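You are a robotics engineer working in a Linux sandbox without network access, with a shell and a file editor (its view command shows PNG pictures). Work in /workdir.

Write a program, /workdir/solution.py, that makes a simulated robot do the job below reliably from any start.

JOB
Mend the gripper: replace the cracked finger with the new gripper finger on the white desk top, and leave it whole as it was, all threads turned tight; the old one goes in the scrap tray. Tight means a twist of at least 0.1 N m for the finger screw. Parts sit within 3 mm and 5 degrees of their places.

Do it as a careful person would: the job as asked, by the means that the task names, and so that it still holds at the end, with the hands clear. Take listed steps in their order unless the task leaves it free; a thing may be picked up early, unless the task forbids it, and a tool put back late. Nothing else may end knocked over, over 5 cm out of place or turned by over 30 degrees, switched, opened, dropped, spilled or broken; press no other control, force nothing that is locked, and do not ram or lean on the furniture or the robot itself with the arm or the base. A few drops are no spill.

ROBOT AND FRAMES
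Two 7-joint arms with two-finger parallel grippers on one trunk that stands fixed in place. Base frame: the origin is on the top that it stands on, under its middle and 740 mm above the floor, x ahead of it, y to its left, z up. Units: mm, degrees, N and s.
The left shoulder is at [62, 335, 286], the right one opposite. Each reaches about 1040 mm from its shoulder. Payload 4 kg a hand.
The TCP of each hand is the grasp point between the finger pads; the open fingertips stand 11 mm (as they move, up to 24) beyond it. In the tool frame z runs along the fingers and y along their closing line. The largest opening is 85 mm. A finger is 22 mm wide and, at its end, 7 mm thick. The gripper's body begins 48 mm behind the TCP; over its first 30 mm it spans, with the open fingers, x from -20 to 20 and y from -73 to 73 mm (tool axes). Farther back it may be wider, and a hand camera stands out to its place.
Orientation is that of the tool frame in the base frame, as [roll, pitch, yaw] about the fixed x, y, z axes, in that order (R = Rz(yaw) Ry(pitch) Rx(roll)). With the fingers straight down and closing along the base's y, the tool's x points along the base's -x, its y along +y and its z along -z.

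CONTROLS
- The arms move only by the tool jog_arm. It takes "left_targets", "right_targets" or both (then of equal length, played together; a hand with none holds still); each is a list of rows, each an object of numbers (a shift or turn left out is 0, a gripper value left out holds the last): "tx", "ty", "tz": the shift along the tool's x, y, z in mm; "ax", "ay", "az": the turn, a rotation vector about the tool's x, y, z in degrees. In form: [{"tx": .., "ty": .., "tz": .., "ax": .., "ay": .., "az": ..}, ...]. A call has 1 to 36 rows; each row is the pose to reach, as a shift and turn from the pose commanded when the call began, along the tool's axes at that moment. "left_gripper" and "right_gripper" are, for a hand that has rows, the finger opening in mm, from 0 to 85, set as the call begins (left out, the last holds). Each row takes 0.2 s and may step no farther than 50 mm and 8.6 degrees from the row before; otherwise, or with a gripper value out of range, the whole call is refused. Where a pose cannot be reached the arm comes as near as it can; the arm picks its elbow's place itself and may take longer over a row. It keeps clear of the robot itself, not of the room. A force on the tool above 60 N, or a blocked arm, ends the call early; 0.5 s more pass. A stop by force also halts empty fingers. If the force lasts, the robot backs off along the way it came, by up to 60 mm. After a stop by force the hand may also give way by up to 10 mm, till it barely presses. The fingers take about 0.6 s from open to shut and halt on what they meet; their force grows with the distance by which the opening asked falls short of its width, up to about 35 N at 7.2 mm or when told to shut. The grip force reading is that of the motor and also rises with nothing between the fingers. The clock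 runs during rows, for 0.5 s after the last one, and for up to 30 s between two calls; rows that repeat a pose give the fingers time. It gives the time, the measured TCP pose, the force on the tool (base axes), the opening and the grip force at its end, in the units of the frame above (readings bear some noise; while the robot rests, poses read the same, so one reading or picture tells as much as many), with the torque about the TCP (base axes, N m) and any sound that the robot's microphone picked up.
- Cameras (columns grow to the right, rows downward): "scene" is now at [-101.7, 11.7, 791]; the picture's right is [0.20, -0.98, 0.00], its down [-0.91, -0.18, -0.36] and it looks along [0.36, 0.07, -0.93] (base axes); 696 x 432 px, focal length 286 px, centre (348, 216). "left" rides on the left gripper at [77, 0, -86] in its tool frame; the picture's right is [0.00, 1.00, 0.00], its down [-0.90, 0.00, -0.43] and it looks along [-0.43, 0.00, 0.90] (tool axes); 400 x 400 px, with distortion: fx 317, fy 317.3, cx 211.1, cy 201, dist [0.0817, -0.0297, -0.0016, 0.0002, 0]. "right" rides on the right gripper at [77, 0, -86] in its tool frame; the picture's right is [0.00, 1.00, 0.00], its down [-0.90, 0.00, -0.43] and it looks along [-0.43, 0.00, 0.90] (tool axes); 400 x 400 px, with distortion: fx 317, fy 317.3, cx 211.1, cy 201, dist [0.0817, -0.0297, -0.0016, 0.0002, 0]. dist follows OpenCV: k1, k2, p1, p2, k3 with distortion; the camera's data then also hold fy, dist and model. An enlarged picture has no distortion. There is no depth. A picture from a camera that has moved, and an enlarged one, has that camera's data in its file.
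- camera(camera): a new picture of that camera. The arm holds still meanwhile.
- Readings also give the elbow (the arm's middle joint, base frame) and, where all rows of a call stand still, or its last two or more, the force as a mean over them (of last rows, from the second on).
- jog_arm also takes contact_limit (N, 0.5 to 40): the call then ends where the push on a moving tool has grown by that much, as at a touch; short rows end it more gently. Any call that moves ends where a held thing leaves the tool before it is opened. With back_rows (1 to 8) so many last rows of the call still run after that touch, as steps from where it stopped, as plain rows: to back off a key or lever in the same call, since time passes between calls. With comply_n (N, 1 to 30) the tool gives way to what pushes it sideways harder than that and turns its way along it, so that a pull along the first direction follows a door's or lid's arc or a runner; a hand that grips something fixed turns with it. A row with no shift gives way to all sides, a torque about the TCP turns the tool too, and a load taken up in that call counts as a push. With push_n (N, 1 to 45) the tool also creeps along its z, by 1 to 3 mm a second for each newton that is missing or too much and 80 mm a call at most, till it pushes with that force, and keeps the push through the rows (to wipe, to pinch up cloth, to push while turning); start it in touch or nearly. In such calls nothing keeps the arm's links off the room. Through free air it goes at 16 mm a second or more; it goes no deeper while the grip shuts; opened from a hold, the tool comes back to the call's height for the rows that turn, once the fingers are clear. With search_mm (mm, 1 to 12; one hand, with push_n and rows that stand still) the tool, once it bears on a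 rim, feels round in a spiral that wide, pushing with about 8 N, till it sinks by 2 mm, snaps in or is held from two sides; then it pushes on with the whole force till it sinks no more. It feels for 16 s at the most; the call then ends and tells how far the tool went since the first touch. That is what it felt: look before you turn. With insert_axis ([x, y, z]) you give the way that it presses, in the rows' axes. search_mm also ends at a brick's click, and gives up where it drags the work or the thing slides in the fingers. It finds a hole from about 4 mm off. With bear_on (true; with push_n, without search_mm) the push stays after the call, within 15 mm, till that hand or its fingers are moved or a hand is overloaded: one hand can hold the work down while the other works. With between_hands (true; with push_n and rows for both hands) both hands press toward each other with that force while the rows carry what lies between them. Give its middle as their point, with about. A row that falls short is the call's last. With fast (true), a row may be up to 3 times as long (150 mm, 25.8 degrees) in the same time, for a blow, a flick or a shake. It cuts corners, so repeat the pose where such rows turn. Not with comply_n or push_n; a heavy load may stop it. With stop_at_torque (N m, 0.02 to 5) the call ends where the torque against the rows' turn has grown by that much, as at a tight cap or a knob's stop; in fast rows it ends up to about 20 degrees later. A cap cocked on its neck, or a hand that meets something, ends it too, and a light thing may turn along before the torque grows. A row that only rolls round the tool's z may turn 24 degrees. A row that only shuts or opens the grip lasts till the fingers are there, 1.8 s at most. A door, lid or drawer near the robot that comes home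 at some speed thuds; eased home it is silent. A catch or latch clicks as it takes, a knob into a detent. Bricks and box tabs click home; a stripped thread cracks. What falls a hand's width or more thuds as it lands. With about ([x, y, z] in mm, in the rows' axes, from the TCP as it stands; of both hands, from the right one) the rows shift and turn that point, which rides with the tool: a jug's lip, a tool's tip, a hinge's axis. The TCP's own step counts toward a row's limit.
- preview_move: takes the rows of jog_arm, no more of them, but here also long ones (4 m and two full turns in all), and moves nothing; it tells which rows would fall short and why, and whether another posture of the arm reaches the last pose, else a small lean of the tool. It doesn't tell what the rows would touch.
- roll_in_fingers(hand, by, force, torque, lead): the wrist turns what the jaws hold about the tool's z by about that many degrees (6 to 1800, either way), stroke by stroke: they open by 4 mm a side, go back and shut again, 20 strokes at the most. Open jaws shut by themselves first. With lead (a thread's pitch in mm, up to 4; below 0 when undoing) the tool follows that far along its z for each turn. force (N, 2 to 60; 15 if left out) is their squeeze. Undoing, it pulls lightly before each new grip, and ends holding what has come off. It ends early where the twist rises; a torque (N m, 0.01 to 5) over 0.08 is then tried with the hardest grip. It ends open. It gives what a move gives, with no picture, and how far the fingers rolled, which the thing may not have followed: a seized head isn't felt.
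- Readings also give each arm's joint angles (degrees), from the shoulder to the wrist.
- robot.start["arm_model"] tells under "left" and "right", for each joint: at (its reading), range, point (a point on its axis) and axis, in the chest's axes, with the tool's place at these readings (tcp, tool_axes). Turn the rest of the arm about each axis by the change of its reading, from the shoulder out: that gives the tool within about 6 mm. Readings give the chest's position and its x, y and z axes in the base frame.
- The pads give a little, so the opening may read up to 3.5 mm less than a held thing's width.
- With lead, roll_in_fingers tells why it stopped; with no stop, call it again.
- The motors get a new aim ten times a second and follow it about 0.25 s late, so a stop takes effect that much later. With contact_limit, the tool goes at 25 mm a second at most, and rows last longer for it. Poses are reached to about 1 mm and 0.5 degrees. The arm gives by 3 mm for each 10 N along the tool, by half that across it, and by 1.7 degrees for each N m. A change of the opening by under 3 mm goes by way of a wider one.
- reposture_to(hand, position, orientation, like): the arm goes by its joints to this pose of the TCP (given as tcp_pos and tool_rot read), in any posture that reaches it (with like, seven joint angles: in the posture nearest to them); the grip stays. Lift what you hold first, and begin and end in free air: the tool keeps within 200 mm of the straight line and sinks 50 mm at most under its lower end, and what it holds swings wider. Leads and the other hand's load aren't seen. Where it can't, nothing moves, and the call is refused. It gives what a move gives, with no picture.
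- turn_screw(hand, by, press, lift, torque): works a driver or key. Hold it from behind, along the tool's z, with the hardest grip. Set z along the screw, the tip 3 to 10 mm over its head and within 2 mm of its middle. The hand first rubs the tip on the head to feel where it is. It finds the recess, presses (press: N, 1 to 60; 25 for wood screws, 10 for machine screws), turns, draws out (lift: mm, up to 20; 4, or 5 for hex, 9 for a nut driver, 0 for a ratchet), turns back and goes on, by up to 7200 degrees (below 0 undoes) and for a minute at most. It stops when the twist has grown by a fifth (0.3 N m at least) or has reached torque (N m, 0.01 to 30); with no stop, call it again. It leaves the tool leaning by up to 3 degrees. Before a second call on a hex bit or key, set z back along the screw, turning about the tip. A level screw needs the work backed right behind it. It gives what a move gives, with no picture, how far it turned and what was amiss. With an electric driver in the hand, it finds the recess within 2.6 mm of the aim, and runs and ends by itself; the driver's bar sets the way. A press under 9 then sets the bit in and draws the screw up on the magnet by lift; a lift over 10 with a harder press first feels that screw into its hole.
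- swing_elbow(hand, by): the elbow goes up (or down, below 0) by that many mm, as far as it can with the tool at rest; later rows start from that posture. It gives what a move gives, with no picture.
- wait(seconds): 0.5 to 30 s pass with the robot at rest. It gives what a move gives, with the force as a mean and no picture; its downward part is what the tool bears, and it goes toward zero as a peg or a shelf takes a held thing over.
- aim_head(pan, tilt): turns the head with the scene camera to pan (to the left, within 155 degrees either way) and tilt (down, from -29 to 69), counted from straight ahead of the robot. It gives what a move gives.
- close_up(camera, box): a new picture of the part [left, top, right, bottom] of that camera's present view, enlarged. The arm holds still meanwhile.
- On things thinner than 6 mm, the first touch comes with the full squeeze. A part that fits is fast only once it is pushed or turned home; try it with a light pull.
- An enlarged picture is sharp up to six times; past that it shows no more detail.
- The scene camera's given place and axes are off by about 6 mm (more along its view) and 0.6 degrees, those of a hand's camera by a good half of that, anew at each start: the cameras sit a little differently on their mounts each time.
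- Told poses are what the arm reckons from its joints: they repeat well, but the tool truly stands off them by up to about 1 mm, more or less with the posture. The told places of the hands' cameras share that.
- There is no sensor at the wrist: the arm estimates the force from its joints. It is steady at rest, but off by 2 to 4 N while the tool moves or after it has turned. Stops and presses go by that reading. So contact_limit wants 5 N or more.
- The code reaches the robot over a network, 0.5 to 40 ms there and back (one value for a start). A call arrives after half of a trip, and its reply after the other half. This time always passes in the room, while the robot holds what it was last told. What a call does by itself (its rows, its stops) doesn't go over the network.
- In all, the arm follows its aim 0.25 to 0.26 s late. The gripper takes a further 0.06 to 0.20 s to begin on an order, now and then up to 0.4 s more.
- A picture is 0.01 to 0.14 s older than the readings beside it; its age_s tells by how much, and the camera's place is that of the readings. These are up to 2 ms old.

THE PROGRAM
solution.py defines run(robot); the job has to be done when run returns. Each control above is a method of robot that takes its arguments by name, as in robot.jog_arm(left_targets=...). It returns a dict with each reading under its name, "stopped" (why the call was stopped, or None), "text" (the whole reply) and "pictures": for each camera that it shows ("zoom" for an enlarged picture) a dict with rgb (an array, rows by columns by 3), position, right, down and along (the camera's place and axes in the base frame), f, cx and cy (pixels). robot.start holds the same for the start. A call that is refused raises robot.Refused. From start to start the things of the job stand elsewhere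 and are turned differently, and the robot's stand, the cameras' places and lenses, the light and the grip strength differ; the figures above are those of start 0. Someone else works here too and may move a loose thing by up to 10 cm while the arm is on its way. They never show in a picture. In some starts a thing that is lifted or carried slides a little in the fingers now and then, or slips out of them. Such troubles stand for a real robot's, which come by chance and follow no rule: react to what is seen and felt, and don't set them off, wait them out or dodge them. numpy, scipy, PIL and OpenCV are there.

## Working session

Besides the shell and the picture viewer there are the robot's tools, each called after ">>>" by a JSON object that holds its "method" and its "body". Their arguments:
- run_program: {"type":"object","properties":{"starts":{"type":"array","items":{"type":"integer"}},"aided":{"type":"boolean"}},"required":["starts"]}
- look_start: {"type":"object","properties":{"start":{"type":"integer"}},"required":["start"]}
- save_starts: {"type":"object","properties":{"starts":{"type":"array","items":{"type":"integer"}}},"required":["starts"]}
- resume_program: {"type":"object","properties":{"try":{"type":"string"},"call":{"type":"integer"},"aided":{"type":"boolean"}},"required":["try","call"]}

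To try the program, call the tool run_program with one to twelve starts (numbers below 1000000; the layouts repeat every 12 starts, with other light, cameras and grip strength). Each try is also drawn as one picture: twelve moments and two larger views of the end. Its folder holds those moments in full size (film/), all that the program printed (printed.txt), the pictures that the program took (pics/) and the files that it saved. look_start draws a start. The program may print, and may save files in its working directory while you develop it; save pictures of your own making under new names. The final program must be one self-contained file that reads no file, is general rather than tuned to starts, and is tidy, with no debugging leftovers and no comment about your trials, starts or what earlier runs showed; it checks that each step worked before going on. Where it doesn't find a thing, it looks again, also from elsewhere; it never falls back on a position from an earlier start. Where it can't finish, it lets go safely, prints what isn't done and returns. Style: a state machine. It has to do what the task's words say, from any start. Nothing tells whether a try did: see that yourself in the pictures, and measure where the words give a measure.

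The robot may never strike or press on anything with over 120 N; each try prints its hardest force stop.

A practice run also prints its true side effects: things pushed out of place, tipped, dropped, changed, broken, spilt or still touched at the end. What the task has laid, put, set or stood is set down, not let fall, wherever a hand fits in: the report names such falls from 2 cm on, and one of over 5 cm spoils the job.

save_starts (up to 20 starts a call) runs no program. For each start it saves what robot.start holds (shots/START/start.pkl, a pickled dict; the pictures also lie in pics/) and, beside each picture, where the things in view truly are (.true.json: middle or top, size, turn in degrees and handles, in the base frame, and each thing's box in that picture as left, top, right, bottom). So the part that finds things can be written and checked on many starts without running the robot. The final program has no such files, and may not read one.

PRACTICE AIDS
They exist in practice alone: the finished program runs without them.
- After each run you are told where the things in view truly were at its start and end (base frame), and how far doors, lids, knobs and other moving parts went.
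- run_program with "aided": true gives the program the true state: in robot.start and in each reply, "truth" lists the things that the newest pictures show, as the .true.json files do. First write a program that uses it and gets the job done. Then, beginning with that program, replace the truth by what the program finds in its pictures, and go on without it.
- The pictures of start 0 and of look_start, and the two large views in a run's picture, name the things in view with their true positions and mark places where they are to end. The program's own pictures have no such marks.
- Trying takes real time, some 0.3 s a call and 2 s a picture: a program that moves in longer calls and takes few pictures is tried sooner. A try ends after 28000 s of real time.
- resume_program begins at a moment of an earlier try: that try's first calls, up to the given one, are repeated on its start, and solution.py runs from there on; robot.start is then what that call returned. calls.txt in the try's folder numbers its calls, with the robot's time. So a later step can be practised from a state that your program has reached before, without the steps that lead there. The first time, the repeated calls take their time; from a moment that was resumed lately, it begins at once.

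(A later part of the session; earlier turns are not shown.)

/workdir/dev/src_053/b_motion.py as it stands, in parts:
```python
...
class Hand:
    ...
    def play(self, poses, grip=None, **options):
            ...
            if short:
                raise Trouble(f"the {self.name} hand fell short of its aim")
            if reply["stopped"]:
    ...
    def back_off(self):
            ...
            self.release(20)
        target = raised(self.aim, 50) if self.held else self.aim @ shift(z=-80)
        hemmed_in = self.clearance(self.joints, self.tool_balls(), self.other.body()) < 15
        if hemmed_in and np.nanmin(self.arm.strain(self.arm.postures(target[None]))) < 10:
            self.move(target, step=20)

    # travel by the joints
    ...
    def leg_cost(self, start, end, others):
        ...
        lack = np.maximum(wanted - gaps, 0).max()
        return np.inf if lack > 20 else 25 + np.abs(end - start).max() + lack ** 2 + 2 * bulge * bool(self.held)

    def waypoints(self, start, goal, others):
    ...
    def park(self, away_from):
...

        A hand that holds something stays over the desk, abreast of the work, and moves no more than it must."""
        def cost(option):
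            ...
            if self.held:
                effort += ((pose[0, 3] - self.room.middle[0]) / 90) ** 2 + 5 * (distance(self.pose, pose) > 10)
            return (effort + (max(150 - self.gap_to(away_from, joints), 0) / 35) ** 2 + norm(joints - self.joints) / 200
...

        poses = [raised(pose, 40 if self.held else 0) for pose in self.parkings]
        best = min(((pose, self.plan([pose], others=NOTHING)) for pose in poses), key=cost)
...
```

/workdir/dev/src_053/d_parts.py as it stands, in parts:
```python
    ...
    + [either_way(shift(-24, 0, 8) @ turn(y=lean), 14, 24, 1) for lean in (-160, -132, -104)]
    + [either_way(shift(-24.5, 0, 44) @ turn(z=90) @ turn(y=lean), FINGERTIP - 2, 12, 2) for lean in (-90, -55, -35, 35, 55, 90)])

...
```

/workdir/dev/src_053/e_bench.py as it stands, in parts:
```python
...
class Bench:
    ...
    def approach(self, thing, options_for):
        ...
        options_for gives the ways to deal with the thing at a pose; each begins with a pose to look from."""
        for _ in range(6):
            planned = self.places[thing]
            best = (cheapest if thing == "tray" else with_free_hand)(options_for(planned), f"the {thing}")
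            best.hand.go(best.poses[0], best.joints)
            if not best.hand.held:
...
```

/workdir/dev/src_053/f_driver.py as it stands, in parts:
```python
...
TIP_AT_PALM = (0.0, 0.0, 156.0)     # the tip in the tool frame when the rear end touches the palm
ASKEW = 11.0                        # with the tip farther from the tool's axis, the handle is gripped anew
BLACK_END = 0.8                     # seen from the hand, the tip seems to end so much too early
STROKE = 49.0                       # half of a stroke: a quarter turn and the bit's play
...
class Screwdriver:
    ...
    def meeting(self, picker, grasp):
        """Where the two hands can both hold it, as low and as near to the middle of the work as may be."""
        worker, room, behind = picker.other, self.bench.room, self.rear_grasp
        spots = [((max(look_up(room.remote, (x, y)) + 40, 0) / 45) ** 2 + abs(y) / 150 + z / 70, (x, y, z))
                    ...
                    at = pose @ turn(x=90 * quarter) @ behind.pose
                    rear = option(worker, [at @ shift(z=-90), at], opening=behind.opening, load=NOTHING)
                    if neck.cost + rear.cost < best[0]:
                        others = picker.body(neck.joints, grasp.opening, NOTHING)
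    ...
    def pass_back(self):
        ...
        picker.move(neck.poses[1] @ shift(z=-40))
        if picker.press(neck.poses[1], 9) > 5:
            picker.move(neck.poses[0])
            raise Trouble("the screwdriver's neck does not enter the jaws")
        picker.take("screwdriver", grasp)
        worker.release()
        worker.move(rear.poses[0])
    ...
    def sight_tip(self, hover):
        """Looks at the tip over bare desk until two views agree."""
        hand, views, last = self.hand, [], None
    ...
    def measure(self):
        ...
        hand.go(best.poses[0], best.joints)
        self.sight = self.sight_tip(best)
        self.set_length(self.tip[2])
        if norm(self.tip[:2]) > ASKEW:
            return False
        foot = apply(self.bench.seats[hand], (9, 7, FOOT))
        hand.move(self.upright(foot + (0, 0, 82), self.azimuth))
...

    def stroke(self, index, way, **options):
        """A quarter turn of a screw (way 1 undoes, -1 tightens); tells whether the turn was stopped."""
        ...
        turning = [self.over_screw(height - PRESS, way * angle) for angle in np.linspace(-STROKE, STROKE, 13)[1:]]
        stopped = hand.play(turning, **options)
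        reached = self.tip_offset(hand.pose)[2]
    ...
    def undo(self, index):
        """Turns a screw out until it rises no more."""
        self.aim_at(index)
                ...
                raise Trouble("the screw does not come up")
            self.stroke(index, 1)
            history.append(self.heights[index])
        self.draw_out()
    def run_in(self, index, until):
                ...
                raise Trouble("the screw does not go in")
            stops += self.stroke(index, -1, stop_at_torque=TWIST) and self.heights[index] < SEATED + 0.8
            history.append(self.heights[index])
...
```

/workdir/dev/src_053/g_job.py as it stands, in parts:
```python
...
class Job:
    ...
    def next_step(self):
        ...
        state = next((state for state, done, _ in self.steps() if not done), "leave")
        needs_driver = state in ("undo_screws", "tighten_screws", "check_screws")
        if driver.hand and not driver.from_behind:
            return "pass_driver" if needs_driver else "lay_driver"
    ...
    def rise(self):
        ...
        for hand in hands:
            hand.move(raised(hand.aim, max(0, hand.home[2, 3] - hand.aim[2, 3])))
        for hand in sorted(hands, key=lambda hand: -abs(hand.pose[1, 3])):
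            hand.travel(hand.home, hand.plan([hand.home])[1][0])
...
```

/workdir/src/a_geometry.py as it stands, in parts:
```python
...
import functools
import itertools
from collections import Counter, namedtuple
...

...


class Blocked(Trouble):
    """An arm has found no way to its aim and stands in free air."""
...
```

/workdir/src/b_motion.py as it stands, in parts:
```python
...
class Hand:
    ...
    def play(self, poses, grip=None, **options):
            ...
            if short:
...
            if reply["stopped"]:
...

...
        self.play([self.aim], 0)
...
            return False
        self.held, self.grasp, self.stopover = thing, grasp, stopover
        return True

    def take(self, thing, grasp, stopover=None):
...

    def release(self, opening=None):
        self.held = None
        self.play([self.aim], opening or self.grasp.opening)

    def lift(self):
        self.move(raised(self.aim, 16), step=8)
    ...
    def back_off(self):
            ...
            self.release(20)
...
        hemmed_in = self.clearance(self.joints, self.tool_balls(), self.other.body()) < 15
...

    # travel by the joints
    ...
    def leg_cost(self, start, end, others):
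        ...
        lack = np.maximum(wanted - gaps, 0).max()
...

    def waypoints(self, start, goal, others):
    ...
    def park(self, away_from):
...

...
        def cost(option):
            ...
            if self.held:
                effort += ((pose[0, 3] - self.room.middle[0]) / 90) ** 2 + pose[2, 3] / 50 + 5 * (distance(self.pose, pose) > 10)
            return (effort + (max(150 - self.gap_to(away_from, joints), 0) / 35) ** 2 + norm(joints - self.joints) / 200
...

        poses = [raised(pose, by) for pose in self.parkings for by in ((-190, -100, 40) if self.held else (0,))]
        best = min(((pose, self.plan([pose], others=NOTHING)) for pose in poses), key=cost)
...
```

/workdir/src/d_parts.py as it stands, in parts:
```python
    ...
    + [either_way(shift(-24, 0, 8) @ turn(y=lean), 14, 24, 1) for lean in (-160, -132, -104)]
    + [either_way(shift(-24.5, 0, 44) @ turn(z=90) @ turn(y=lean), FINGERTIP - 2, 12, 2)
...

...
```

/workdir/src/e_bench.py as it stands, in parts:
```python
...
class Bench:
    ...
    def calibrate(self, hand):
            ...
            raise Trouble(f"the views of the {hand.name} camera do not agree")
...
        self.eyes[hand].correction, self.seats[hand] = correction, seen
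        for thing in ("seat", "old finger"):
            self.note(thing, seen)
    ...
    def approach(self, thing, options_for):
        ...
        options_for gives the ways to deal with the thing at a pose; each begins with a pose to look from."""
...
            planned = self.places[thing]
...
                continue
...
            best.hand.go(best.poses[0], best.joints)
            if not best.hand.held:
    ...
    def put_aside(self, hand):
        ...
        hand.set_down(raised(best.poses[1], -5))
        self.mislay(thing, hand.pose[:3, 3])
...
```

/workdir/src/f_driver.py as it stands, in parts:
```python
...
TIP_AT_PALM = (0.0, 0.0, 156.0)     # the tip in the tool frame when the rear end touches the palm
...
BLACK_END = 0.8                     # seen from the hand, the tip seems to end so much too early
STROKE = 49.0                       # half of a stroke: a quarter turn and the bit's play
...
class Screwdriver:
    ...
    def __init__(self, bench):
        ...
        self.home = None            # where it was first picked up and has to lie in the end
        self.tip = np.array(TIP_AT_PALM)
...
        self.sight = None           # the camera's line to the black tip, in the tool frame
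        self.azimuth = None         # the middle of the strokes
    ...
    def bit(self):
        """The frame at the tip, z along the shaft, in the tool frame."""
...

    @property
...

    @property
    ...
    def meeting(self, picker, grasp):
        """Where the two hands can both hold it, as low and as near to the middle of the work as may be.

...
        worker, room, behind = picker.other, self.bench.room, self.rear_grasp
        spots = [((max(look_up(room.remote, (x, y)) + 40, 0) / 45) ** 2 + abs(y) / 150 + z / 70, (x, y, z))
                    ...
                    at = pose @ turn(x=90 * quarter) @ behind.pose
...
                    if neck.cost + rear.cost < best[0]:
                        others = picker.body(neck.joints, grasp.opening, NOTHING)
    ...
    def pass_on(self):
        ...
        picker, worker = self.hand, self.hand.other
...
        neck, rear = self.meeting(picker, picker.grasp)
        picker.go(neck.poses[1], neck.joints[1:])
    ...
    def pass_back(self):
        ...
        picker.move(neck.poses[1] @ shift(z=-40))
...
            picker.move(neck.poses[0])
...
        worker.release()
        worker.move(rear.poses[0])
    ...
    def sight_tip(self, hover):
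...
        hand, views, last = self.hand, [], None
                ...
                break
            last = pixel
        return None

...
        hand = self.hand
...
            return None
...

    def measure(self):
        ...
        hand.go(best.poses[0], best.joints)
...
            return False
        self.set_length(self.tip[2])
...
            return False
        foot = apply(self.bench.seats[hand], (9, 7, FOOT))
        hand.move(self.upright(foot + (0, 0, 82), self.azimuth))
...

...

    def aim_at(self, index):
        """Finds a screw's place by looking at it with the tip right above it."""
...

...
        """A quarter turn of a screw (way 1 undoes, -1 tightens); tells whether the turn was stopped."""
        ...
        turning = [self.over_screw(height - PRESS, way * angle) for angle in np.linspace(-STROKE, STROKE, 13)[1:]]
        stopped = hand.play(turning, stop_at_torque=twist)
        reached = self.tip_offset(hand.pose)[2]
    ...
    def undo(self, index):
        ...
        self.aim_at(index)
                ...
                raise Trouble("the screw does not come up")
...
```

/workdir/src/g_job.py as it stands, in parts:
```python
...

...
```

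```bash
cd /workdir && cat src/c_vision.py
```

```text
# ---------------------------------------------------------------- pictures

def camera_pose(picture):
    axes = np.column_stack([picture[name] for name in ("right", "down", "along")])
    return frame(picture["position"], Rotation.from_matrix(axes).as_matrix())


def smoothed(mask, operation, width):
    kernel = cv2.getStructuringElement(cv2.MORPH_ELLIPSE, (int(width) | 1,) * 2)
    return cv2.morphologyEx(mask.astype(np.uint8), operation, kernel) > 0


class View:
    """An enlarged picture with its pinhole camera and its white-balanced colours."""

    def __init__(self, picture, correction, white):
        self.told = camera_pose(picture)
        self.pose = self.told @ correction
        self.focal, self.centre = picture["f"], np.array([picture["cx"], picture["cy"]]) - 0.5
        self.rgb = (cv2.GaussianBlur(picture["rgb"].astype(np.float32), (0, 0), 1.0) + 4) / white
        red, green, blue = np.moveaxis(np.log(self.rgb), -1, 0)
        self.redness, self.yellowness = red - green, green - blue
        grey = (np.abs(self.redness) < 0.12) & (np.abs(self.yellowness) < 0.15)
        self.rgb /= np.percentile(self.rgb[grey, 1] if grey.mean() > 0.1 else self.rgb.max(-1), 75)
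        self.light, self.excess = self.rgb.max(-1), self.rgb[..., 0] - self.rgb[..., 2]

    def mask(self, colour):
        (least_red, most_red), (least_yellow, most_yellow) = COLOURS[colour]
        mask = ((self.redness > least_red) & (self.redness < most_red) & (self.light > 0.2)
                & (self.yellowness > least_yellow) & (self.yellowness < most_yellow))
        return smoothed(mask, cv2.MORPH_OPEN, 3)

    def pixels(self, points):
        local = (np.asarray(points) - self.pose[:3, 3]) @ self.pose[:3, :3]
        return self.centre + self.focal * local[..., :2] / np.maximum(local[..., 2:], 1.0)

    def ray(self, pixel):
        return self.pose[:3, :3] @ np.r_[(np.asarray(pixel) - self.centre) / self.focal, 1]

    def ground(self, pixel, height):
        """The point at this height that shows at the pixel."""
        ray = self.ray(pixel)
        return self.pose[:3, 3] + ray * (height - self.pose[2, 3]) / min(ray[2], -0.05)

    def pixel_size(self, point):
        return abs((point - self.pose[:3, 3]) @ self.pose[:3, 2]) / self.focal

    def sample(self, image, points):
        """The image's values where these points show."""
        columns, rows = np.moveaxis(self.pixels(points), -1, 0)
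        return ndimage.map_coordinates(image.astype(np.float32), (rows, columns), order=1, mode="nearest")

    def blobs(self, mask, height, least, most, span=0.0, whole=True):
        """(pixels, middle) of each patch of the mask whose area in mm2 lies in the range.

        Two patches within span of each other with something dark between them also count as one."""
        labels = ndimage.label(ndimage.binary_fill_holes(mask))[0]

        def within(patches, smallest):
            blobs = [(pixels, self.ground(pixels.mean(0), height)) for pixels in patches]
            return [(pixels, middle) for pixels, middle in blobs if smallest < len(pixels) * self.pixel_size(middle) ** 2 < most]

        if whole:
            labels[np.isin(labels, np.r_[labels[[0, -1]].ravel(), labels[:, [0, -1]].ravel()])] = 0
        pieces = within([np.c_[where[::-1]] for where in ndimage.value_indices(labels, ignore_value=0).values()], least / 6)
        pairs = [np.vstack([one, other]) for (one, here), (other, there) in itertools.combinations(pieces, 2)
                 if norm(here - there) < span and self.sample(self.light, np.linspace(here, there, 20)).min() < 0.38]
        return within([pixels for pixels, _ in pieces] + pairs, least)


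class Eye:
    """A camera, with the correction of its told place once that is known."""

    def __init__(self, name, link, carrier=np.eye(4)):
        picture = link.robot.start["pictures"][name]
        self.name, self.link = name, link
        self.size = np.array(picture["rgb"].shape[1::-1])
        self.focal, self.centre = picture["f"], np.array([picture["cx"], picture["cy"]])
        self.mount = inverse(carrier) @ camera_pose(picture)
        self.correction = np.eye(4)
        self.whites = []            # the colour of the desk in each wide view so far

    def view(self, picture):
        return View(picture, self.correction, np.median(self.whites, axis=0))

    def picture(self, low, high):
        box = [int(round(value)) for value in (*low, *high)]
        return self.link.call("close_up", camera=self.name, box=box)["pictures"]["zoom"]

    def wide(self):
        picture = self.picture((0, 0), self.size)
        rgb = picture["rgb"].reshape(-1, 3).astype(np.float32) + 4
        bright = rgb[rgb[:, 1] >= np.percentile(rgb[:, 1], 70)]
        self.whites.append(np.median(bright / bright[:, 1:2], axis=0))
        return self.view(picture)

    def close(self, carrier, point, half):
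        """A view of what lies within so many mm of the point."""
        local = apply(inverse(carrier @ self.mount @ self.correction), point)
        radius = np.clip(self.focal * half / max(local[2], 1), self.size.min() / 12, self.size.min() / 2)
        middle = np.clip(self.centre + self.focal * local[:2] / max(local[2], 1), radius, self.size - radius)
        return self.view(self.picture(middle - radius, middle + radius))

    def panorama(self, corners):
        """One sharp view, pieced together from four, of the ground that these corners span."""
        pixels = np.clip(self.wide().pixels(corners), 0, self.size)
        tile = self.size * min((np.ptp(pixels, axis=0) / self.size).max(), 1) / 2
        middle = np.clip((pixels.min(0) + pixels.max(0)) / 2, tile, self.size - tile)
        tiles = [self.picture(np.maximum(low - 2, 0), np.minimum(low + tile + 2, self.size))
                 for low in middle - tile * np.array([(0, 0), (0, 1), (1, 0), (1, 1)])]
        centre = np.max([(tile["cx"], tile["cy"]) for tile in tiles], 0)
        canvas = np.zeros((*self.size[::-1] * 2, 3), np.uint8)
        for tile in tiles:
            scale = tiles[0]["f"] / tile["f"]
            placing = np.c_[np.eye(2) * scale, centre - scale * np.array([tile["cx"], tile["cy"]])]
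            cv2.warpAffine(tile["rgb"], placing, canvas.shape[1::-1], canvas, cv2.INTER_NEAREST, cv2.BORDER_TRANSPARENT)
        return self.view(dict(tiles[0], rgb=canvas, cx=centre[0], cy=centre[1]))


# ---------------------------------------------------------------- the things and how they are found
# A finger's frame lies under the middle of its foot; x points away from its upright.
# A screw's lies under its head, z toward the head. The screwdriver's lies at its rear end, x toward the tip.

def prism(profile, width):
    return np.array([(x, y, z) for x, z in profile for y in (-width / 2, width / 2)], float)


def rod(profile):
    return np.array([apply(turn(z=angle), (radius, 0, z)) for radius, z in profile for angle in range(0, 360, 30)])


def resting(solids, rotation):
    """The frame of solids that lie so turned on a level, with their middle above the origin."""
    corners = apply(rotation, np.vstack(solids))
    return shift(*-corners[:, :2].mean(0), -corners[:, 2].min()) @ rotation


COLOURS = {"orange": ((0.38, 1.2), (0.28, 2.0)), "tan": ((0.14, 0.42), (0.11, 0.6)),
           "red": ((0.5, 2.5), (-0.3, 0.3)), "green": ((-1.5, -0.18), (0.15, 1.2)),
           "pale": ((-0.1, 0.1), (-0.13, 0.13))}
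FINGER = [prism([(-32, 0), (32, 0), (32, 8), (-32, 8)], 24),
          prism([(-29, 8), (-15, 8), (-23, 70), (-29, 70)], 24)]
PAD = prism([(-31.6, 39), (-29, 39), (-29, 70), (-31.6, 70)], 23)      # black, on the upright's front
FINGER_RESTS = [resting(FINGER, rotation) for rotation in
                (turn(), turn(x=90), turn(x=-90), turn(y=-90), turn(y=131.5))]
FOOT = 8.0                      # thickness of a finger's foot
HOLES = np.array([(20, 0, FOOT), (-2, 0, FOOT)], float)     # the outer and the inner one
POCKET_FLOOR = 74.0
OTHER_FINGER = shift(x=-98) @ turn(z=180)
TRAY = [prism([(-68, 0), (68, 0), (70, 28), (-70, 28)], 109)]
TRAY_FLOOR = 4.0
HOLE_WIDTH, HEAD_WIDTH = 7.4, 10.5
HEAD_RIM = 3.0                  # height of the visible rim of a screw's head over its underside
SHANK = 13.0                    # length of a screw under its head
SCREW = [rod([(5.25, 0), (5.25, HEAD_RIM), (4.2, 4)]), rod([(3, 0), (3, 1 - SHANK), (2.2, -SHANK)])]
SCREW_TILT = 77.0               # of a lying screw
SCREW_RESTS = [shift(z=5.1) @ turn(y=-SCREW_TILT), shift(z=4) @ turn(y=180)]
HANDLE = [(apply(turn(y=90), rod(profile)), green) for profile, green in (
    ([(9, 0), (13, 4), (15, 12), (15, 16)], True), ([(15, 16), (15, 55), (11.3, 76)], False),
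    ([(11.3, 76), (11.8, 88), (10.3, 97), (6, 100)], True))]
DRIVER_DIP = 3.0                # a lying screwdriver points so far down
CAP, NECK, DRIVER_LENGTH = 9.0, 90.0, 204.0    # from the screwdriver's rear end to its green parts and to its tip


class Canvas:
    """A coarse copy of some pixels of a view, against which solids are drawn."""

    def __init__(self, view, pixels, margin):
        size = np.ptp(pixels, axis=0) + 1
        self.view, self.scale, self.corner = view, min(1.0, 70 / size.max()), pixels.min(0) - margin
        seen = np.zeros(size[::-1] + 2 * margin, np.float32)
        seen[tuple((pixels - self.corner).T[::-1])] = 1
        seen = cv2.resize(seen, None, fx=self.scale, fy=self.scale, interpolation=cv2.INTER_AREA)
        self.seen = cv2.GaussianBlur(seen, (0, 0), 1.0)
        columns, rows = (self.corner[axis] + (np.arange(seen.shape[1 - axis]) + 0.5) / self.scale for axis in (0, 1))
        self.pictured = np.outer((rows > 0) & (rows < view.light.shape[0]), (columns > 0) & (columns < view.light.shape[1]))

    def draw(self, pose, parts):
        """Parts are (corners, whether they have the colour), the hindmost first."""
        canvas = np.zeros(self.seen.shape, np.uint8)
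        for corners, coloured in parts:
            outline = (self.view.pixels(apply(pose, corners)) - self.corner + 0.5) * self.scale - 0.5
            cv2.fillConvexPoly(canvas, cv2.convexHull(np.int32(outline * 16)), 255 * coloured, cv2.LINE_AA, 4)
        return cv2.GaussianBlur(canvas.astype(np.float32) / 255 * self.pictured, (0, 0), 1.0)

    def overlap(self, drawing):
        return 2 * (drawing * self.seen).sum() / ((drawing ** 2).sum() + (self.seen ** 2).sum())

    def middle(self, drawing):
        moments = cv2.moments(drawing)
        return (np.array([moments["m10"], moments["m01"]]) / max(moments["m00"], 1e-6) + 0.5) / self.scale - 0.5 + self.corner


def descend(misfit, guess, steps):
    """(least misfit, its place) near the guess."""
    simplex = guess + np.vstack([np.zeros(len(steps)), np.diag(steps)])
    fit = minimize(misfit, guess, method="Nelder-Mead", options={"initial_simplex": simplex, "xatol": 0.15, "fatol": 1e-4})
    return fit.fun, fit.x


def match(view, blob, solids, rests, height, pad=None, doubt=lambda pose: 0.0):
    """(overlap less doubt, pose) of the placement of the solids on a level that best explains the blob."""
    pixels, middle = blob
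    canvas = Canvas(view, pixels, int(np.ptp(pixels, axis=0).max() * 0.4) + 4)
    found = []
    for rest in rests:
        def placed(place):
            return level((*place[:2], height), place[2]) @ rest

        def drawn(place):
            pose = placed(place)
            padded = pad is not None and (view.pose[:3, 3] - pose[:3, 3]) @ pose[:3, 0] < pad[:, 0].min()
            return canvas.draw(pose, [(corners, True) for corners in solids] + [(pad, False)] * int(padded))

        def misfit(place):
            return 1 - canvas.overlap(drawn(place))

        guesses = [np.r_[(2 * middle - view.ground(canvas.middle(drawn((*middle[:2], yaw))), middle[2]))[:2], yaw]
                   for yaw in range(0, 360, 15)]
        for guess in sorted(guesses, key=misfit)[:3 if rest is rests[0] else 2]:
            lack, place = descend(misfit, guess, (2, 2, 6))
            found.append((1 - lack - doubt(placed(place)) - 0.015 * (rest is not rests[0]), placed(place)))
    return max(found, key=lambda each: each[0])


def find_fingers(view, colour, height=0.0, rests=FINGER_RESTS):
    def lacks_hole(pose):
        """The two legs are much alike in outline; the foot is the one with holes."""
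        sight = unit(apply(inverse(pose), view.pose[:3, 3]) - HOLES[0])
        hole = HOLES[0] * (1, 1, sight[2] > 0)
        upright = cv2.convexHull(np.float32(view.pixels(apply(pose, FINGER[1]))))
        if abs(sight[2]) < 0.4 or sight[2] > 0 <= cv2.pointPolygonTest(upright, tuple(view.pixels(apply(pose, hole))), False):
            return 0.0
        face = view.sample(view.excess, apply(pose, [hole + (x, y, 0) for x in range(-7, 8) for y in range(-7, 8)]))
        dark, light = np.percentile(face, (6, 60))
        return 0.06 * np.clip((dark / max(light, 0.05) - 0.8) / 0.1, 0, 1)

    mask = smoothed(view.mask(colour), cv2.MORPH_CLOSE, 7 if colour == "tan" else 1)
    return [match(view, blob, FINGER, rests, height, PAD, lacks_hole) for blob in view.blobs(mask, height + 18, 500, 4500, 75)]


def find_loose_fingers(view, colour, seat):
    """Fingers on the seat, in the tray or on the desk, but not the gripper's other one."""
    def off_the_gripper(pose):
        middles = [apply(mounted, (-10, 0, 18)) for mounted in (seat, seat @ OTHER_FINGER)]
        return norm(view.ground(view.pixels(apply(pose, (-10, 0, 18))), middles[0][2]) - middles).min() > 40

    def amid_red(pose):
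        middle = apply(pose, (-10, 0, 18))
        around = [apply(level((*middle[:2], 0), yaw), (reach, 0, 0)) for yaw in range(0, 360, 15) for reach in (22, 32)]
        red, bare = view.sample(view.mask("red"), around).mean(), view.sample(view.mask("pale"), around).mean()
        return red > max(bare, 0.15)

    found = [each for each in find_fingers(view, colour, POCKET_FLOOR, FINGER_RESTS[:1]) if distance(each[1], seat) < 30]
    for height in (0.0, TRAY_FLOOR):
        found += [(score, pose) for score, pose in find_fingers(view, colour, height)
                  if off_the_gripper(pose) and amid_red(pose) == (height == TRAY_FLOOR)]
    return found


def find_trays(view):
    return [match(view, blob, TRAY, [turn()], 0.0) for blob in view.blobs(view.mask("red"), 15, 10000, 24000, whole=False)]


def find_mounts(view):
    """Poses of a mounted tan finger that faces an orange one."""
    tan = view.mask("tan")
    found = []
    for overlap, intact in find_fingers(view, "orange", POCKET_FLOOR, FINGER_RESTS[:1]):
        cracked = intact @ OTHER_FINGER
        foot = [(x, y, FOOT) for x in (-10, 6, 9, 12, 28) for y in (-8, -4, 4, 8)]
        found.append((overlap * min(1.0, 0.5 + view.sample(tan, apply(cracked, foot)).mean()), cracked))
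    return found


def find_drivers(view):
    """Lying screwdrivers: a green neck between a dark grip and a shaft."""
    green = view.mask("green")
    handle = green | (view.light < 0.45)
    yaws = np.arange(0, 360, 1.5)
    axes = np.array([(turn(z=yaw) @ turn(y=DRIVER_DIP))[:3, 0] for yaw in yaws])
    found = []
    for _, collar in view.blobs(green, 14, 200, 3000):
        sight = unit(view.pose[:3, 3] - collar)
        sideways = unit(np.cross(axes, sight))

        def mean(image, along, across, which=slice(None)):
            """Means along the axis, for each yaw and each distance from the axis."""
            points = (collar + np.subtract(along, NECK)[:, None, None, None] * axes[which][:, None]
                      + np.array(across)[:, None] * sideways[which][:, None])
            return view.sample(image, points).mean(0)

        behind = np.arange(14, 62, 4)
        fit = mean(handle, behind, np.arange(-15, 16, 2)).mean(1) - mean(handle, behind, (-21, -19, -17, 17, 19, 21)).mean(1)
        best = [np.argmax(fit)]
        yaw = yaws[best][0] + np.average(wrap(yaws - yaws[best]), weights=np.maximum(fit - 0.9 * fit[best], 0) + 1e-12)
        grip = mean(handle & ~green, np.arange(36, 60, 3), (-5, 0, 5), best).mean()
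        cap = min(1.0, mean(green, np.arange(-16, 20, 2), (-8, -4, 4, 8), best).mean() / 0.08)
        cuts = np.array([mean(view.light, [along], np.arange(-10, 10.1, 0.5), best)[0] for along in range(122, 200, 2)])
        streaks = np.abs(cuts - ndimage.median_filter(cuts, (1, 27), mode="nearest"))[:, 10:-10].max(1)
        shaft = min(1.0, (streaks > 0.06).mean() / 0.5)
        lean = axes[best][0] @ sight / sight[2]
        pose = level((*collar[:2], 13), yaw) @ turn(y=DRIVER_DIP) @ shift(x=-NECK + 9 * min(lean, 0))
        if sight[2] > 0.35:
            found.append((grip * (0.8 + 0.2 * cap) * (0.7 + 0.3 * shaft), pose))
    return found


def fit_driver(views):
    """(overlap, pose) of a screwdriver in any attitude, from several views of its handle."""
    greens = {view: [pixels for pixels, _ in view.blobs(view.mask("green"), 60, 20, 4000, whole=False)] for view in views}
    canvases = [Canvas(view, np.vstack(patches), 70) for view, patches in greens.items() if patches]

    def placed(values):
        return level(values[:3], values[3]) @ turn(y=values[4]) @ shift(x=-CAP)

    def misfit(values):
        pose, lacks = placed(values), []
        for canvas in canvases:
            view = canvas.view
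            parts = sorted(HANDLE, key=lambda part: -norm(apply(pose, part[0].mean(0)) - view.pose[:3, 3]))
            lacks.append(1 - canvas.overlap(canvas.draw(pose, parts)))
        lowest = min(values[2] - 15, apply(pose, (DRIVER_LENGTH, 0, 0))[2])
        return np.mean(lacks) + min(max(lowest, 0) / 300, 0.06) + (min(lowest, 0) / 30) ** 2

    guesses = []
    for pair in itertools.combinations(views, 2):
        origins = np.array([view.pose[:3, 3] for view in pair])
        for patches in itertools.product(*(greens[view] for view in pair)):
            rays = unit(np.array([view.ray(pixels.mean(0)) for view, pixels in zip(pair, patches)]))
            ends = origins + rays * np.linalg.lstsq(rays.T * (1, -1), origins[1] - origins[0], rcond=None)[0][:, None]
            if norm(ends[0] - ends[1]) < 12 and 0 < ends[0, 2] < 260 and all(norm(ends[0] - each[:3]) > 12 for each in guesses):
                guesses.append(min((np.r_[ends.mean(0), yaw, dip] for yaw in range(0, 360, 12)
                                    for dip in (-50, -25, 0, 20, 40, 55, 70)), key=misfit))
    fits = [descend(misfit, guess, (4, 4, 6, 8, 8)) for guess in sorted(guesses, key=misfit)[:3]]
    lack, values = min(fits, key=lambda fit: fit[0], default=(1, np.zeros(5)))
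    return 1 - lack, placed(values)


def find_specks(view):
    """Points where something as small as a screw stands out from the desk or from the tray's floor."""
    shades = np.uint8(np.clip(np.log(view.rgb) * 60 + 200, 0, 255))
    ground = cv2.medianBlur(shades, int(32 / view.pixel_size(view.ground(view.centre, 0))) | 1)
    odd = cv2.absdiff(shades, ground).max(-1) / 60
    even = (view.mask("pale") & (view.light > 0.5) | view.mask("red")) & (odd < 0.17)
    around = np.array([turn(z=angle)[:3, 0] * 17 for angle in range(0, 360, 15)])
    specks = [(view.sample(even, middle + around).mean(), middle)
              for _, middle in view.blobs(smoothed(odd > 0.3, cv2.MORPH_CLOSE, 3), 4, 35, 300)]
    return [(0.8 * evenness, frame(middle * (1, 1, 0)) @ SCREW_RESTS[0]) for evenness, middle in specks]


def find_screws(view):
    """Loose screws: in an enlarged view by their glinting facets and threads, else as mere specks."""
    size = view.pixel_size(view.ground(view.centre, 0))
    if size > 0.3:
        return find_specks(view)
    edges = np.max([ndimage.gaussian_gradient_magnitude(np.log(view.rgb[..., colour]), 0.25 / size) for colour in (0, 1)], 0)
    steel = ndimage.binary_fill_holes(smoothed(edges / size > 0.14, cv2.MORPH_CLOSE, 1.6 / size))
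    steel = smoothed(smoothed(steel, cv2.MORPH_OPEN, 2.5 / size), cv2.MORPH_ERODE, 0.6 / size)
    height = TRAY_FLOOR if view.mask("red").mean() > 0.4 else 0.0
    found = [match(view, blob, SCREW, SCREW_RESTS, height) for blob in view.blobs(steel, height + 4, 60, 260)]
    return [(score, pose if pose[2, 2] > 0 else frame(pose[:3, 3], SCREW_RESTS[1][:3, :3])) for score, pose in found]


def find_bare(view):
    """A map of how far around there is nothing but even, pale ground."""
    light, redness, yellowness = (view.sample(image, GROUND) for image in (view.light, view.redness, view.yellowness))
    edges = ndimage.morphological_gradient(np.log(light), size=3)
    pixels = view.pixels(GROUND)
    bare = ((light > 0.5) & (edges < 0.15) & (np.abs(redness) < 0.1) & (np.abs(yellowness) < 0.13)
            & (pixels > 0).all(-1) & (pixels < view.light.shape[::-1]).all(-1))
    return CELL * ndimage.distance_transform_edt(np.pad(bare, 1))[1:-1, 1:-1]


def find_circles(view, pose, middles, diameter, leeway):
    """Screw heads or holes on a finger's foot, looked for about these points of the finger's frame.

    Returns their places in the base frame and how clear each is, from 0 to about 1."""
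    cell, radius = 0.15, diameter / 2
    span = np.arange(-leeway - radius - 3, leeway + radius + 3.01, cell)
    grid = np.stack([*np.meshgrid(span, span, indexing="ij"), np.zeros((len(span),) * 2)], -1)
    tops = np.array([view.sample(view.excess, apply(pose, middle + grid)) for middle in middles])
    tops /= max(np.percentile(tops, 90), 0.1)
    near = np.arange(-int((radius + 2) / cell), int((radius + 2) / cell) + 1) * cell
    outward = np.hypot(*np.meshgrid(near, near)) - radius
    ring = outward * np.exp(-(outward / 0.7) ** 2) / np.maximum(outward + radius, 1)
    edges = np.array([cv2.filter2D(top, -1, ring / ring[ring > 0].sum()) for top in tops])
    together = ndimage.maximum_filter(edges, (1, 13, 13)).mean(0) * (np.abs(grid).max(-1) <= leeway)
    common = grid[np.unravel_index(together.argmax(), together.shape)]
    places, strengths = [], []
    for middle, edge in zip(middles, edges):
        edge = edge * (norm(grid - common) < 2.8)
        weights = np.maximum(edge - 0.93 * edge.max(), 0) + 1e-12
        places.append(middle + np.average(grid.reshape(-1, 3), 0, weights.ravel()))
        strengths.append(edge.max())
    return apply(pose, places), np.array(strengths)


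def shows_steel(view, place):
    """Whether a screw's head at this place hides the colour of the foot, as an empty hole does not."""
    inside, around = (view.sample(view.excess, [place + turn(z=angle)[:3, 0] * reach for angle in range(0, 360, 10) for reach in reaches])
                      for reaches in ((1.7, 2.9, 3.7, 4.4), (7.5,)))
    return inside.mean() < 0.4 * np.percentile(around, 75)


def find_bit(views, size):
    """The pixel where the held screwdriver's black tip ends, from views of it over changing ground.

    size is the width of a pixel at the tip."""
    light = np.max([view.light for view in views], axis=0)
    dark = np.maximum(1 - light / np.median(light), 0)

    def box(width, height, right=0.0, down=0.0):
        mean = ndimage.uniform_filter(dark, (int(height / size), int(width / size)))
        return ndimage.shift(mean, (-down / size, -right / size), order=0, cval=1)

    fit = box(6, 2) - np.max([box(9, 2, down=-5), box(2, 4, right=-5), box(2, 4, right=5)], axis=0)
    row, column = np.unravel_index(fit.argmax(), fit.shape)
    if fit[row, column] < 0.25:
        return None
    corner = np.array([column - int(4.5 / size), row - int(5 / size)])
    black = dark[corner[1]:row + int(1 / size), corner[0]:column + int(4.5 / size)] > 0.55 * box(6, 2)[row, column]
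    columns = np.nonzero(black.sum(0) > 2)[0]
    middle = (columns[0] + columns[-1]) / 2
    if not 5.3 < np.ptp(columns) * size < 7.2:
        return None
    return corner + (middle, black.argmax(0)[columns[np.abs(columns - middle) * size < 2.7]].mean() - 0.5)


def adjust(sightings, guess):
    """The camera's correction and the seat's pose that explain several views of the seat's two screws."""
    def unpack(values):
        return frame(values[:3]) @ turn(*values[3:6]), level((*values[6:8], POCKET_FLOOR), values[8])

    def residuals(values):
        correction, seat = unpack(values)
        heads = apply(seat, HOLES + (0, 0, HEAD_RIM))
        errors = []
        for view, pixels in sightings:
            view.pose = view.told @ correction
            errors.append((view.pixels(heads) - pixels).ravel() * view.pixel_size(heads[0]))
        return np.r_[np.concatenate(errors) / 0.12, values[:6] / (2, 2, 5, 0.35, 0.35, 0.35)]

    fit = least_squares(residuals, np.r_[np.zeros(6), guess[:2, 3], heading(guess[:3, 0])])
    residuals(fit.x)
    return (*unpack(fit.x), 0.12 * np.abs(fit.fun[:-6]).max())
```

```bash
cd /workdir && cat > /tmp/e.py <<'EOF'
exec(open('/workdir/dev/sub.py').read())
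sub('a_geometry.py','import functools\n','import contextlib\nimport functools\n')
# rise
sub('g_job.py','''            hand.move(raised(hand.aim, max(0, hand.home[2, 3] - hand.aim[2, 3])))
''','''            rise = np.clip(hand.home[2, 3] - hand.aim[2, 3], 0, 150)
            with contextlib.suppress(FellShort):
                hand.move(shift(*0.6 * rise * unit((hand.arm.shoulder - hand.aim[:3, 3])[:2]), rise) @ hand.aim)
''')
sub('a_geometry.py','''class Blocked(Trouble):''','''class FellShort(Trouble):
    """A hand has come only near to its aim."""


class Blocked(Trouble):''')
sub('b_motion.py','raise Trouble(f"the {self.name} hand fell short of its aim")','raise FellShort(f"the {self.name} hand fell short of its aim")')
# back off
sub('b_motion.py','''        target = raised(self.aim, 50) if self.held else self.aim @ shift(z=-80)
        hemmed_in = self.clearance(self.joints, self.tool_balls(), self.other.body()) < 15
        if hemmed_in and np.nanmin(self.arm.strain(self.arm.postures(target[None]))) < 10:
            self.move(target, step=20)
''','''        drawn = self.aim if self.held else self.aim @ shift(z=-35)
        hemmed_in = self.clearance(self.joints, self.tool_balls(), self.other.body()) < 15
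        if hemmed_in and np.nanmin(self.arm.strain(self.arm.postures(raised(drawn, 50)[None]))) < 10:
            self.move(drawn, step=20)
            self.move(raised(drawn, 50), step=20)
''')
sub('e_bench.py','''        self.mislay(thing, hand.pose[:3, 3])
        hand.back_off()''','''        self.mislay(thing, hand.pose[:3, 3])
        hand.move(best.poses[0], step=25)''')
# low carrying
sub('b_motion.py','''        return np.inf if lack > 20 else 25 + np.abs(end - start).max() + lack ** 2 + 2 * bulge * bool(self.held)
''','''        carrying = 2 * bulge + norm(np.diff(tcp, axis=0)).sum() * tcp[:, 2].mean() / 1000 if self.held else 0.0
        return np.inf if lack > 20 else 25 + np.abs(end - start).max() + lack ** 2 + carrying
''')
sub('b_motion.py','''A hand that holds something stays over the desk, abreast of the work, and moves no more than it must."""''',
'''A hand that holds something stays low over the desk, abreast of the work, and moves no more than it must."""''')
sub('b_motion.py','''((pose[0, 3] - self.room.middle[0]) / 90) ** 2 + 5 * (distance(self.pose, pose) > 10)''','''((pose[0, 3] - self.room.middle[0]) / 90) ** 2 + pose[2, 3] / 50 + 5 * (distance(self.pose, pose) > 10)''')
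sub('b_motion.py','''[raised(pose, 40 if self.held else 0) for pose in self.parkings]''','''[raised(pose, by) for pose in self.parkings for by in ((-190, -100, 40) if self.held else (0,))]''')
# head camera's error, a look before giving up, more grasps
sub('e_bench.py','''        self.eyes[hand].correction, self.seats[hand] = correction, seen
''','''        if not self.seats:          # the head's camera errs alike for all that it has seen
            for thing in self.places:
                self.note(thing, frame((seen - seat)[:3, 3]) @ self.places[thing])
        self.eyes[hand].correction, self.seats[hand] = correction, seen
''')
sub('e_bench.py','''        for _ in range(6):
            planned = self.places[thing]
            best = (cheapest if thing == "tray" else with_free_hand)(options_for(planned), f"the {thing}")
''','''        for attempt in range(6):
            planned = self.places[thing]
            options = list(options_for(planned))
            if attempt == 0 and not np.isfinite(least(options)) and not is_propped(thing, planned):
                self.look(self.overlook(planned[:3, 3]), thing)
                continue
            best = (cheapest if thing == "tray" else with_free_hand)(options, f"the {thing}")
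''')
sub('d_parts.py','''    + [either_way(shift(-24.5, 0, 44) @ turn(z=90) @ turn(y=lean), FINGERTIP - 2, 12, 2) for lean in (-90, -55, -35, 35, 55, 90)])''',
'''    + [either_way(shift(-24.5, 0, 44) @ turn(z=90) @ turn(y=lean), FINGERTIP - 2, 12, 2)
       for lean in (-90, -55, -35, -15, 15, 35, 55, 90)])''')
# the screwdriver
sub('f_driver.py','''ASKEW = 11.0                        # with the tip farther from the tool's axis, the handle is gripped anew
''','''COLLAR_AT, COLLAR_RIM = 49.0, 10.3  # the green collar's front edge: its place along the tool, and its radius
''')
sub('f_driver.py','''        self.tip = np.array(TIP_AT_PALM)
        self.sight = None ''','''        self.tip = np.array(TIP_AT_PALM)
        self.collar = 0.0           # how far the collar stands off the tool's axis, along the pads
        self.width = None           # the jaws' opening when the tip was last measured
        self.upsets = 0             # how often the work has had to stop with the present grip
        self.sight = None ''')
sub('f_driver.py','''        """The frame at the tip, z along the shaft, in the tool frame.

        Along the pads the handle may both slide and tip; each is taken to account for half."""
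        return frame(self.tip) @ turn(*np.degrees(np.cross((0, 0, 1), unit(self.tip * (0.5, 1, 1)))))
''','''        """The frame at the tip, z along the shaft, in the tool frame."""
        collar = (self.collar, self.tip[1] * COLLAR_AT / self.tip[2], COLLAR_AT)
        return frame(self.tip) @ turn(*np.degrees(np.cross((0, 0, 1), unit(self.tip - collar))))

    @property
    def well_held(self):
        """Whether the handle lies about straight and central between the pads."""
        at_pads = apply(self.bit, (0, 0, -self.tip[2]))
        return norm(self.tip[:2]) < 11 and abs(at_pads[0]) < 6.5 and self.hand.opening < HANDLE_WIDTH + 1
''')
sub('f_driver.py','''        """Where the two hands can both hold it, as low and as near to the middle of the work as may be."""
''','''        """Where the two hands can both hold it, as low and as near to the middle of the work as may be.

        The pads that hold it from behind lie under and over it, so that its weight cannot swing it between them."""
''')
sub('f_driver.py','''                    rear = option(worker, [at @ shift(z=-90), at], opening=behind.opening, load=NOTHING)
''','''                    rear = option(worker, [at @ shift(z=-90), at], 10 * abs(at[2, 0]), opening=behind.opening, load=NOTHING)
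''')
sub('f_driver.py','''        self.tip = np.array(TIP_AT_PALM)
        neck, rear = self.meeting(picker, picker.grasp)''','''        self.tip, self.collar, self.upsets = np.array(TIP_AT_PALM), 0.0, 0
        neck, rear = self.meeting(picker, picker.grasp)''')
sub('f_driver.py','''        if picker.press(neck.poses[1], 9) > 5:
            picker.move(neck.poses[0])
            raise Trouble("the screwdriver's neck does not enter the jaws")
        picker.take("screwdriver", grasp)
        worker.release()''','''        if picker.press(neck.poses[1], 9) > 5 or not picker.shut_on("screwdriver", grasp):
            picker.move(neck.poses[0])
            self.bench.put_aside(worker)
            raise Trouble("the screwdriver's neck did not enter the jaws")
        worker.release()''')
sub('b_motion.py','''    def take(self, thing, grasp, stopover=None):
        """Shuts the fingers on a part, and checks its width."""
        self.play([self.aim], 0)
        found = self.opening
        if abs(found - grasp.width) > 2 + 0.17 * grasp.width:
            self.release(max(grasp.opening, min(found + 10, 85)))
            raise Trouble(f"the {self.name} hand shut to {found:.0f} mm and has not got the {thing}")
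        self.held, self.grasp, self.stopover = thing, grasp, stopover
''','''    def shut_on(self, thing, grasp, stopover=None):
        """Shuts the fingers on a part; if the width is not that part's, opens them again and says no."""
        self.play([self.aim], 0)
        if abs(self.opening - grasp.width) > 2 + 0.17 * grasp.width:
            self.release(max(grasp.opening, min(self.opening + 10, 85)))
            return False
        self.held, self.grasp, self.stopover = thing, grasp, stopover
        return True

    def take(self, thing, grasp, stopover=None):
        if not self.shut_on(thing, grasp, stopover):
            raise Trouble(f"the {self.name} hand has not got the {thing}")
''')
sub('f_driver.py','''        """Looks at the tip over bare desk until two views agree."""''','''        """Looks at the tip over bare desk until two views agree; returns the camera's line to it, or None."""''')
sub('f_driver.py','''            last = pixel
        raise Trouble("the screwdriver's tip cannot be made out")
''','''            last = pixel
        return None

    def sight_collar(self):
        """How far the collar stands off the tool's axis toward the camera, or None."""
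        hand = self.hand
        view = self.bench.view(hand, apply(hand.pose, (COLLAR_RIM, 0, COLLAR_AT)), 30)
        greens = view.mask("green")
        rows = np.nonzero(greens.sum(1) * view.pixel_size(apply(hand.pose, (0, 0, COLLAR_AT))) > 4)[0]
        if len(rows) == 0:
            return None
        origin = apply(inverse(hand.pose), view.pose[:3, 3])
        ray = view.ray((np.nonzero(greens[rows[0]])[0].mean(), rows[0])) @ hand.pose[:3, :3]
        return origin[0] + ray[0] * (COLLAR_AT - origin[2]) / ray[2] - COLLAR_RIM
''')
sub('f_driver.py','''        self.sight = self.sight_tip(best)
        self.set_length(self.tip[2])
        if norm(self.tip[:2]) > ASKEW:
            return False
''','''        self.sight, collar, self.width = self.sight_tip(best), self.sight_collar(), hand.opening
        self.collar = self.collar if collar is None else collar
        if self.sight is None or collar is None:
            return False
        self.set_length(self.tip[2])
        if not self.well_held or self.upsets >= 3:
            return False
''')
sub('f_driver.py','''        """Turns a screw out until it rises no more."""''','''        """Turns a screw out until it rises no more; where a nearly free one binds, it is not forced."""''')
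sub('f_driver.py','''            self.stroke(index, 1)
''','''            self.stroke(index, 1, stop_at_torque=TWIST if self.heights[index] > LOOSE - 2 else 4 * TWIST)
''')
sub('f_driver.py','''    def stroke(self, index, way, **options):''','''    def stroke(self, index, way, twist):''')
sub('f_driver.py','''hand.play(turning, **options)''','''hand.play(turning, stop_at_torque=twist)''')
sub('f_driver.py','''self.stroke(index, 1, stop_at_torque=TWIST if''','''self.stroke(index, 1, TWIST if''')
sub('f_driver.py','''self.stroke(index, -1, stop_at_torque=TWIST)''','''self.stroke(index, -1, TWIST)''')
sub('f_driver.py','''    def aim_at(self, index):''','''    def ready(self):
        """Measures the tip unless the grip has stayed as it was since the last time; tells whether the grip will do."""
        return self.width is not None and abs(self.hand.opening - self.width) < 0.7 or self.measure()

    def aim_at(self, index):''')
sub('g_job.py','''    def undo_screws(self):
        if not self.driver.measure():
            return "regrip_driver"
        for index in sorted(BOTH - self.undone):
            self.driver.undo(index)
            self.undone.add(index)
        return "decide"

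    def tighten_screws(self):
        if not self.driver.measure():
            return "regrip_driver"
        for index, until in ((1, LOOSE - 2), (0, -np.inf), (1, -np.inf)):
            if index not in self.tight and self.driver.heights[index] > until and self.driver.run_in(index, until):
                self.tight.add(index)
        return "decide"

    def check_screws(self):
        """Tries both screws once more, with the tip measured anew."""
        if not self.driver.measure():
            return "regrip_driver"
        for index in sorted(BOTH - self.checked):
            self.driver.run_in(index, -np.inf)
            self.checked.add(index)
        return "decide"
''','''    def undo_screws(self):
        self.driver.width = None
        for index in sorted(BOTH - self.undone):
            if not self.driver.ready():
                return "regrip_driver"
            self.driver.undo(index)
            self.undone.add(index)
        return "decide"

    def tighten_screws(self):
        self.driver.width = None
        for index, until in ((1, LOOSE - 2), (0, -np.inf), (1, -np.inf)):
            if index not in self.tight and self.driver.heights[index] > until:
                if not self.driver.ready():
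                    return "regrip_driver"
                if self.driver.run_in(index, until):
                    self.tight.add(index)
        return "decide"

    def check_screws(self):
        """Tries both screws once more, with the tip measured anew."""
        self.driver.width = None
        for index in sorted(BOTH - self.checked):
            if not self.driver.ready():
                return "regrip_driver"
            self.driver.run_in(index, -np.inf)
            self.checked.add(index)
        return "decide"
''')
sub('g_job.py','''        needs_driver = state in ("undo_screws", "tighten_screws", "check_screws")
''','''        needs_driver = state in SCREWING
''')
sub('g_job.py','''BOTH = frozenset({0, 1})    # the outer and the inner screw
''','''BOTH = frozenset({0, 1})    # the outer and the inner screw
SCREWING = ("undo_screws", "tighten_screws", "check_screws")
''')
sub('g_job.py','''        if isinstance(trouble, Slip):
''','''        self.driver.upsets += self.state in SCREWING
        if isinstance(trouble, Slip):
''')
EOF
python3 /tmp/e.py && cat dev/spy.py | cut -c1-240
```

```text
# ---- logs of inner results (development only)
def _spy(cls,name,show):
    f=getattr(cls,name)
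    def g(self,*a,**k):
        r=f(self,*a,**k)
        try: show(self,r,*a,**k)
        except Exception as e: log('spy',name,repr(e))
        return r
    setattr(cls,name,g)
def _pp(p): return '%s yaw %.1f tilt %.0f'%(p[:3,3].round(1),heading(p[:3,0]),np.degrees(np.arccos(np.clip(p[2,2],-1,1))))
_spy(Bench,'candidates',lambda s,r,thing,view: log('CAND',thing,[(round(float(a),2),_pp(b)) for a,b in r[:3]]))
_spy(Bench,'calibrate',lambda s,r,h: print('CAL',h.name,_pp(s.seats[h]) if h in s.seats else None,np.r_[difference(np.eye(4),s.eyes[h].correction)]))
_spy(Screwdriver,'measure',lambda s,r: print('TIP',s.tip,'azimuth',s.azimuth))
_spy(Screwdriver,'aim_at',lambda s,r,i: print('AIM',i,apply(inverse(s.bench.seats[s.hand]),s.place)-HOLES[i]))
_spy(Screwdriver,'stroke',lambda s,r,i,*a,**k: log('STROKE h %.2f'%s.heights[i],'stop',r,'swing %.0f'%wrap(heading(s.hand.pose[:3,0])-s.azimuth),'torque',s.hand.reading('wrist_torque'),'tip',s.tip,'place',apply(inverse(s.bench.seats[s.hand]
_spy(Screwdriver,'set_in',lambda s,r,*a: log('IN',s.tip_offset(s.hand.pose),'aim',s.tip_offset(s.hand.aim)))
_spy(Screwdriver,'meeting',lambda s,r,*a: log('MEET',r[0].cost,r[1].cost,r[0].poses[1][:3,3],r[1].poses[1][:3,2]))
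_spy(Hand,'press',lambda s,r,*a: log('PRESS short %.2f'%r))
_fc=find_circles
def find_circles(view,pose,middles,*a):
    r=_fc(view,pose,middles,*a); log('CIRC',(apply(inverse(pose),r[0])-middles)[:,:2].round(2).tolist(),r[1]); return r
def _gi(g):
    for n in 'UPRIGHT_GRASPS FALLEN_GRASPS STANDING_PINCHES CORNER_PINCHES LOOSE_PINCHES DRIVER_GRASPS'.split():
        for i,x in enumerate(globals()[n]):
            if np.allclose(x.pose,g.pose): return '%s[%d]'%(n,i)
_spy(Bench,'fetch',lambda s,h,t,o: print('GOT',t,h.name,_gi(h.grasp),'op',h.opening,'at',_pp(s.places[t]),'stopover',h.stopover is not None and _pp(h.stopover)))
_fd=fit_driver
def fit_driver(views):
    r=_fd(views); print('FIT %.2f'%r[0],r[1][:3,3],r[1][:3,0]); return r
_react=Job.react
def _react2(self,t):
    if not isinstance(t,Trouble): print('EXC',''.join(traceback.format_exception(t))[-150:]); log(''.join(traceback.format_exception(t)))
    return _react(self,t)
Job.react=_react2
```

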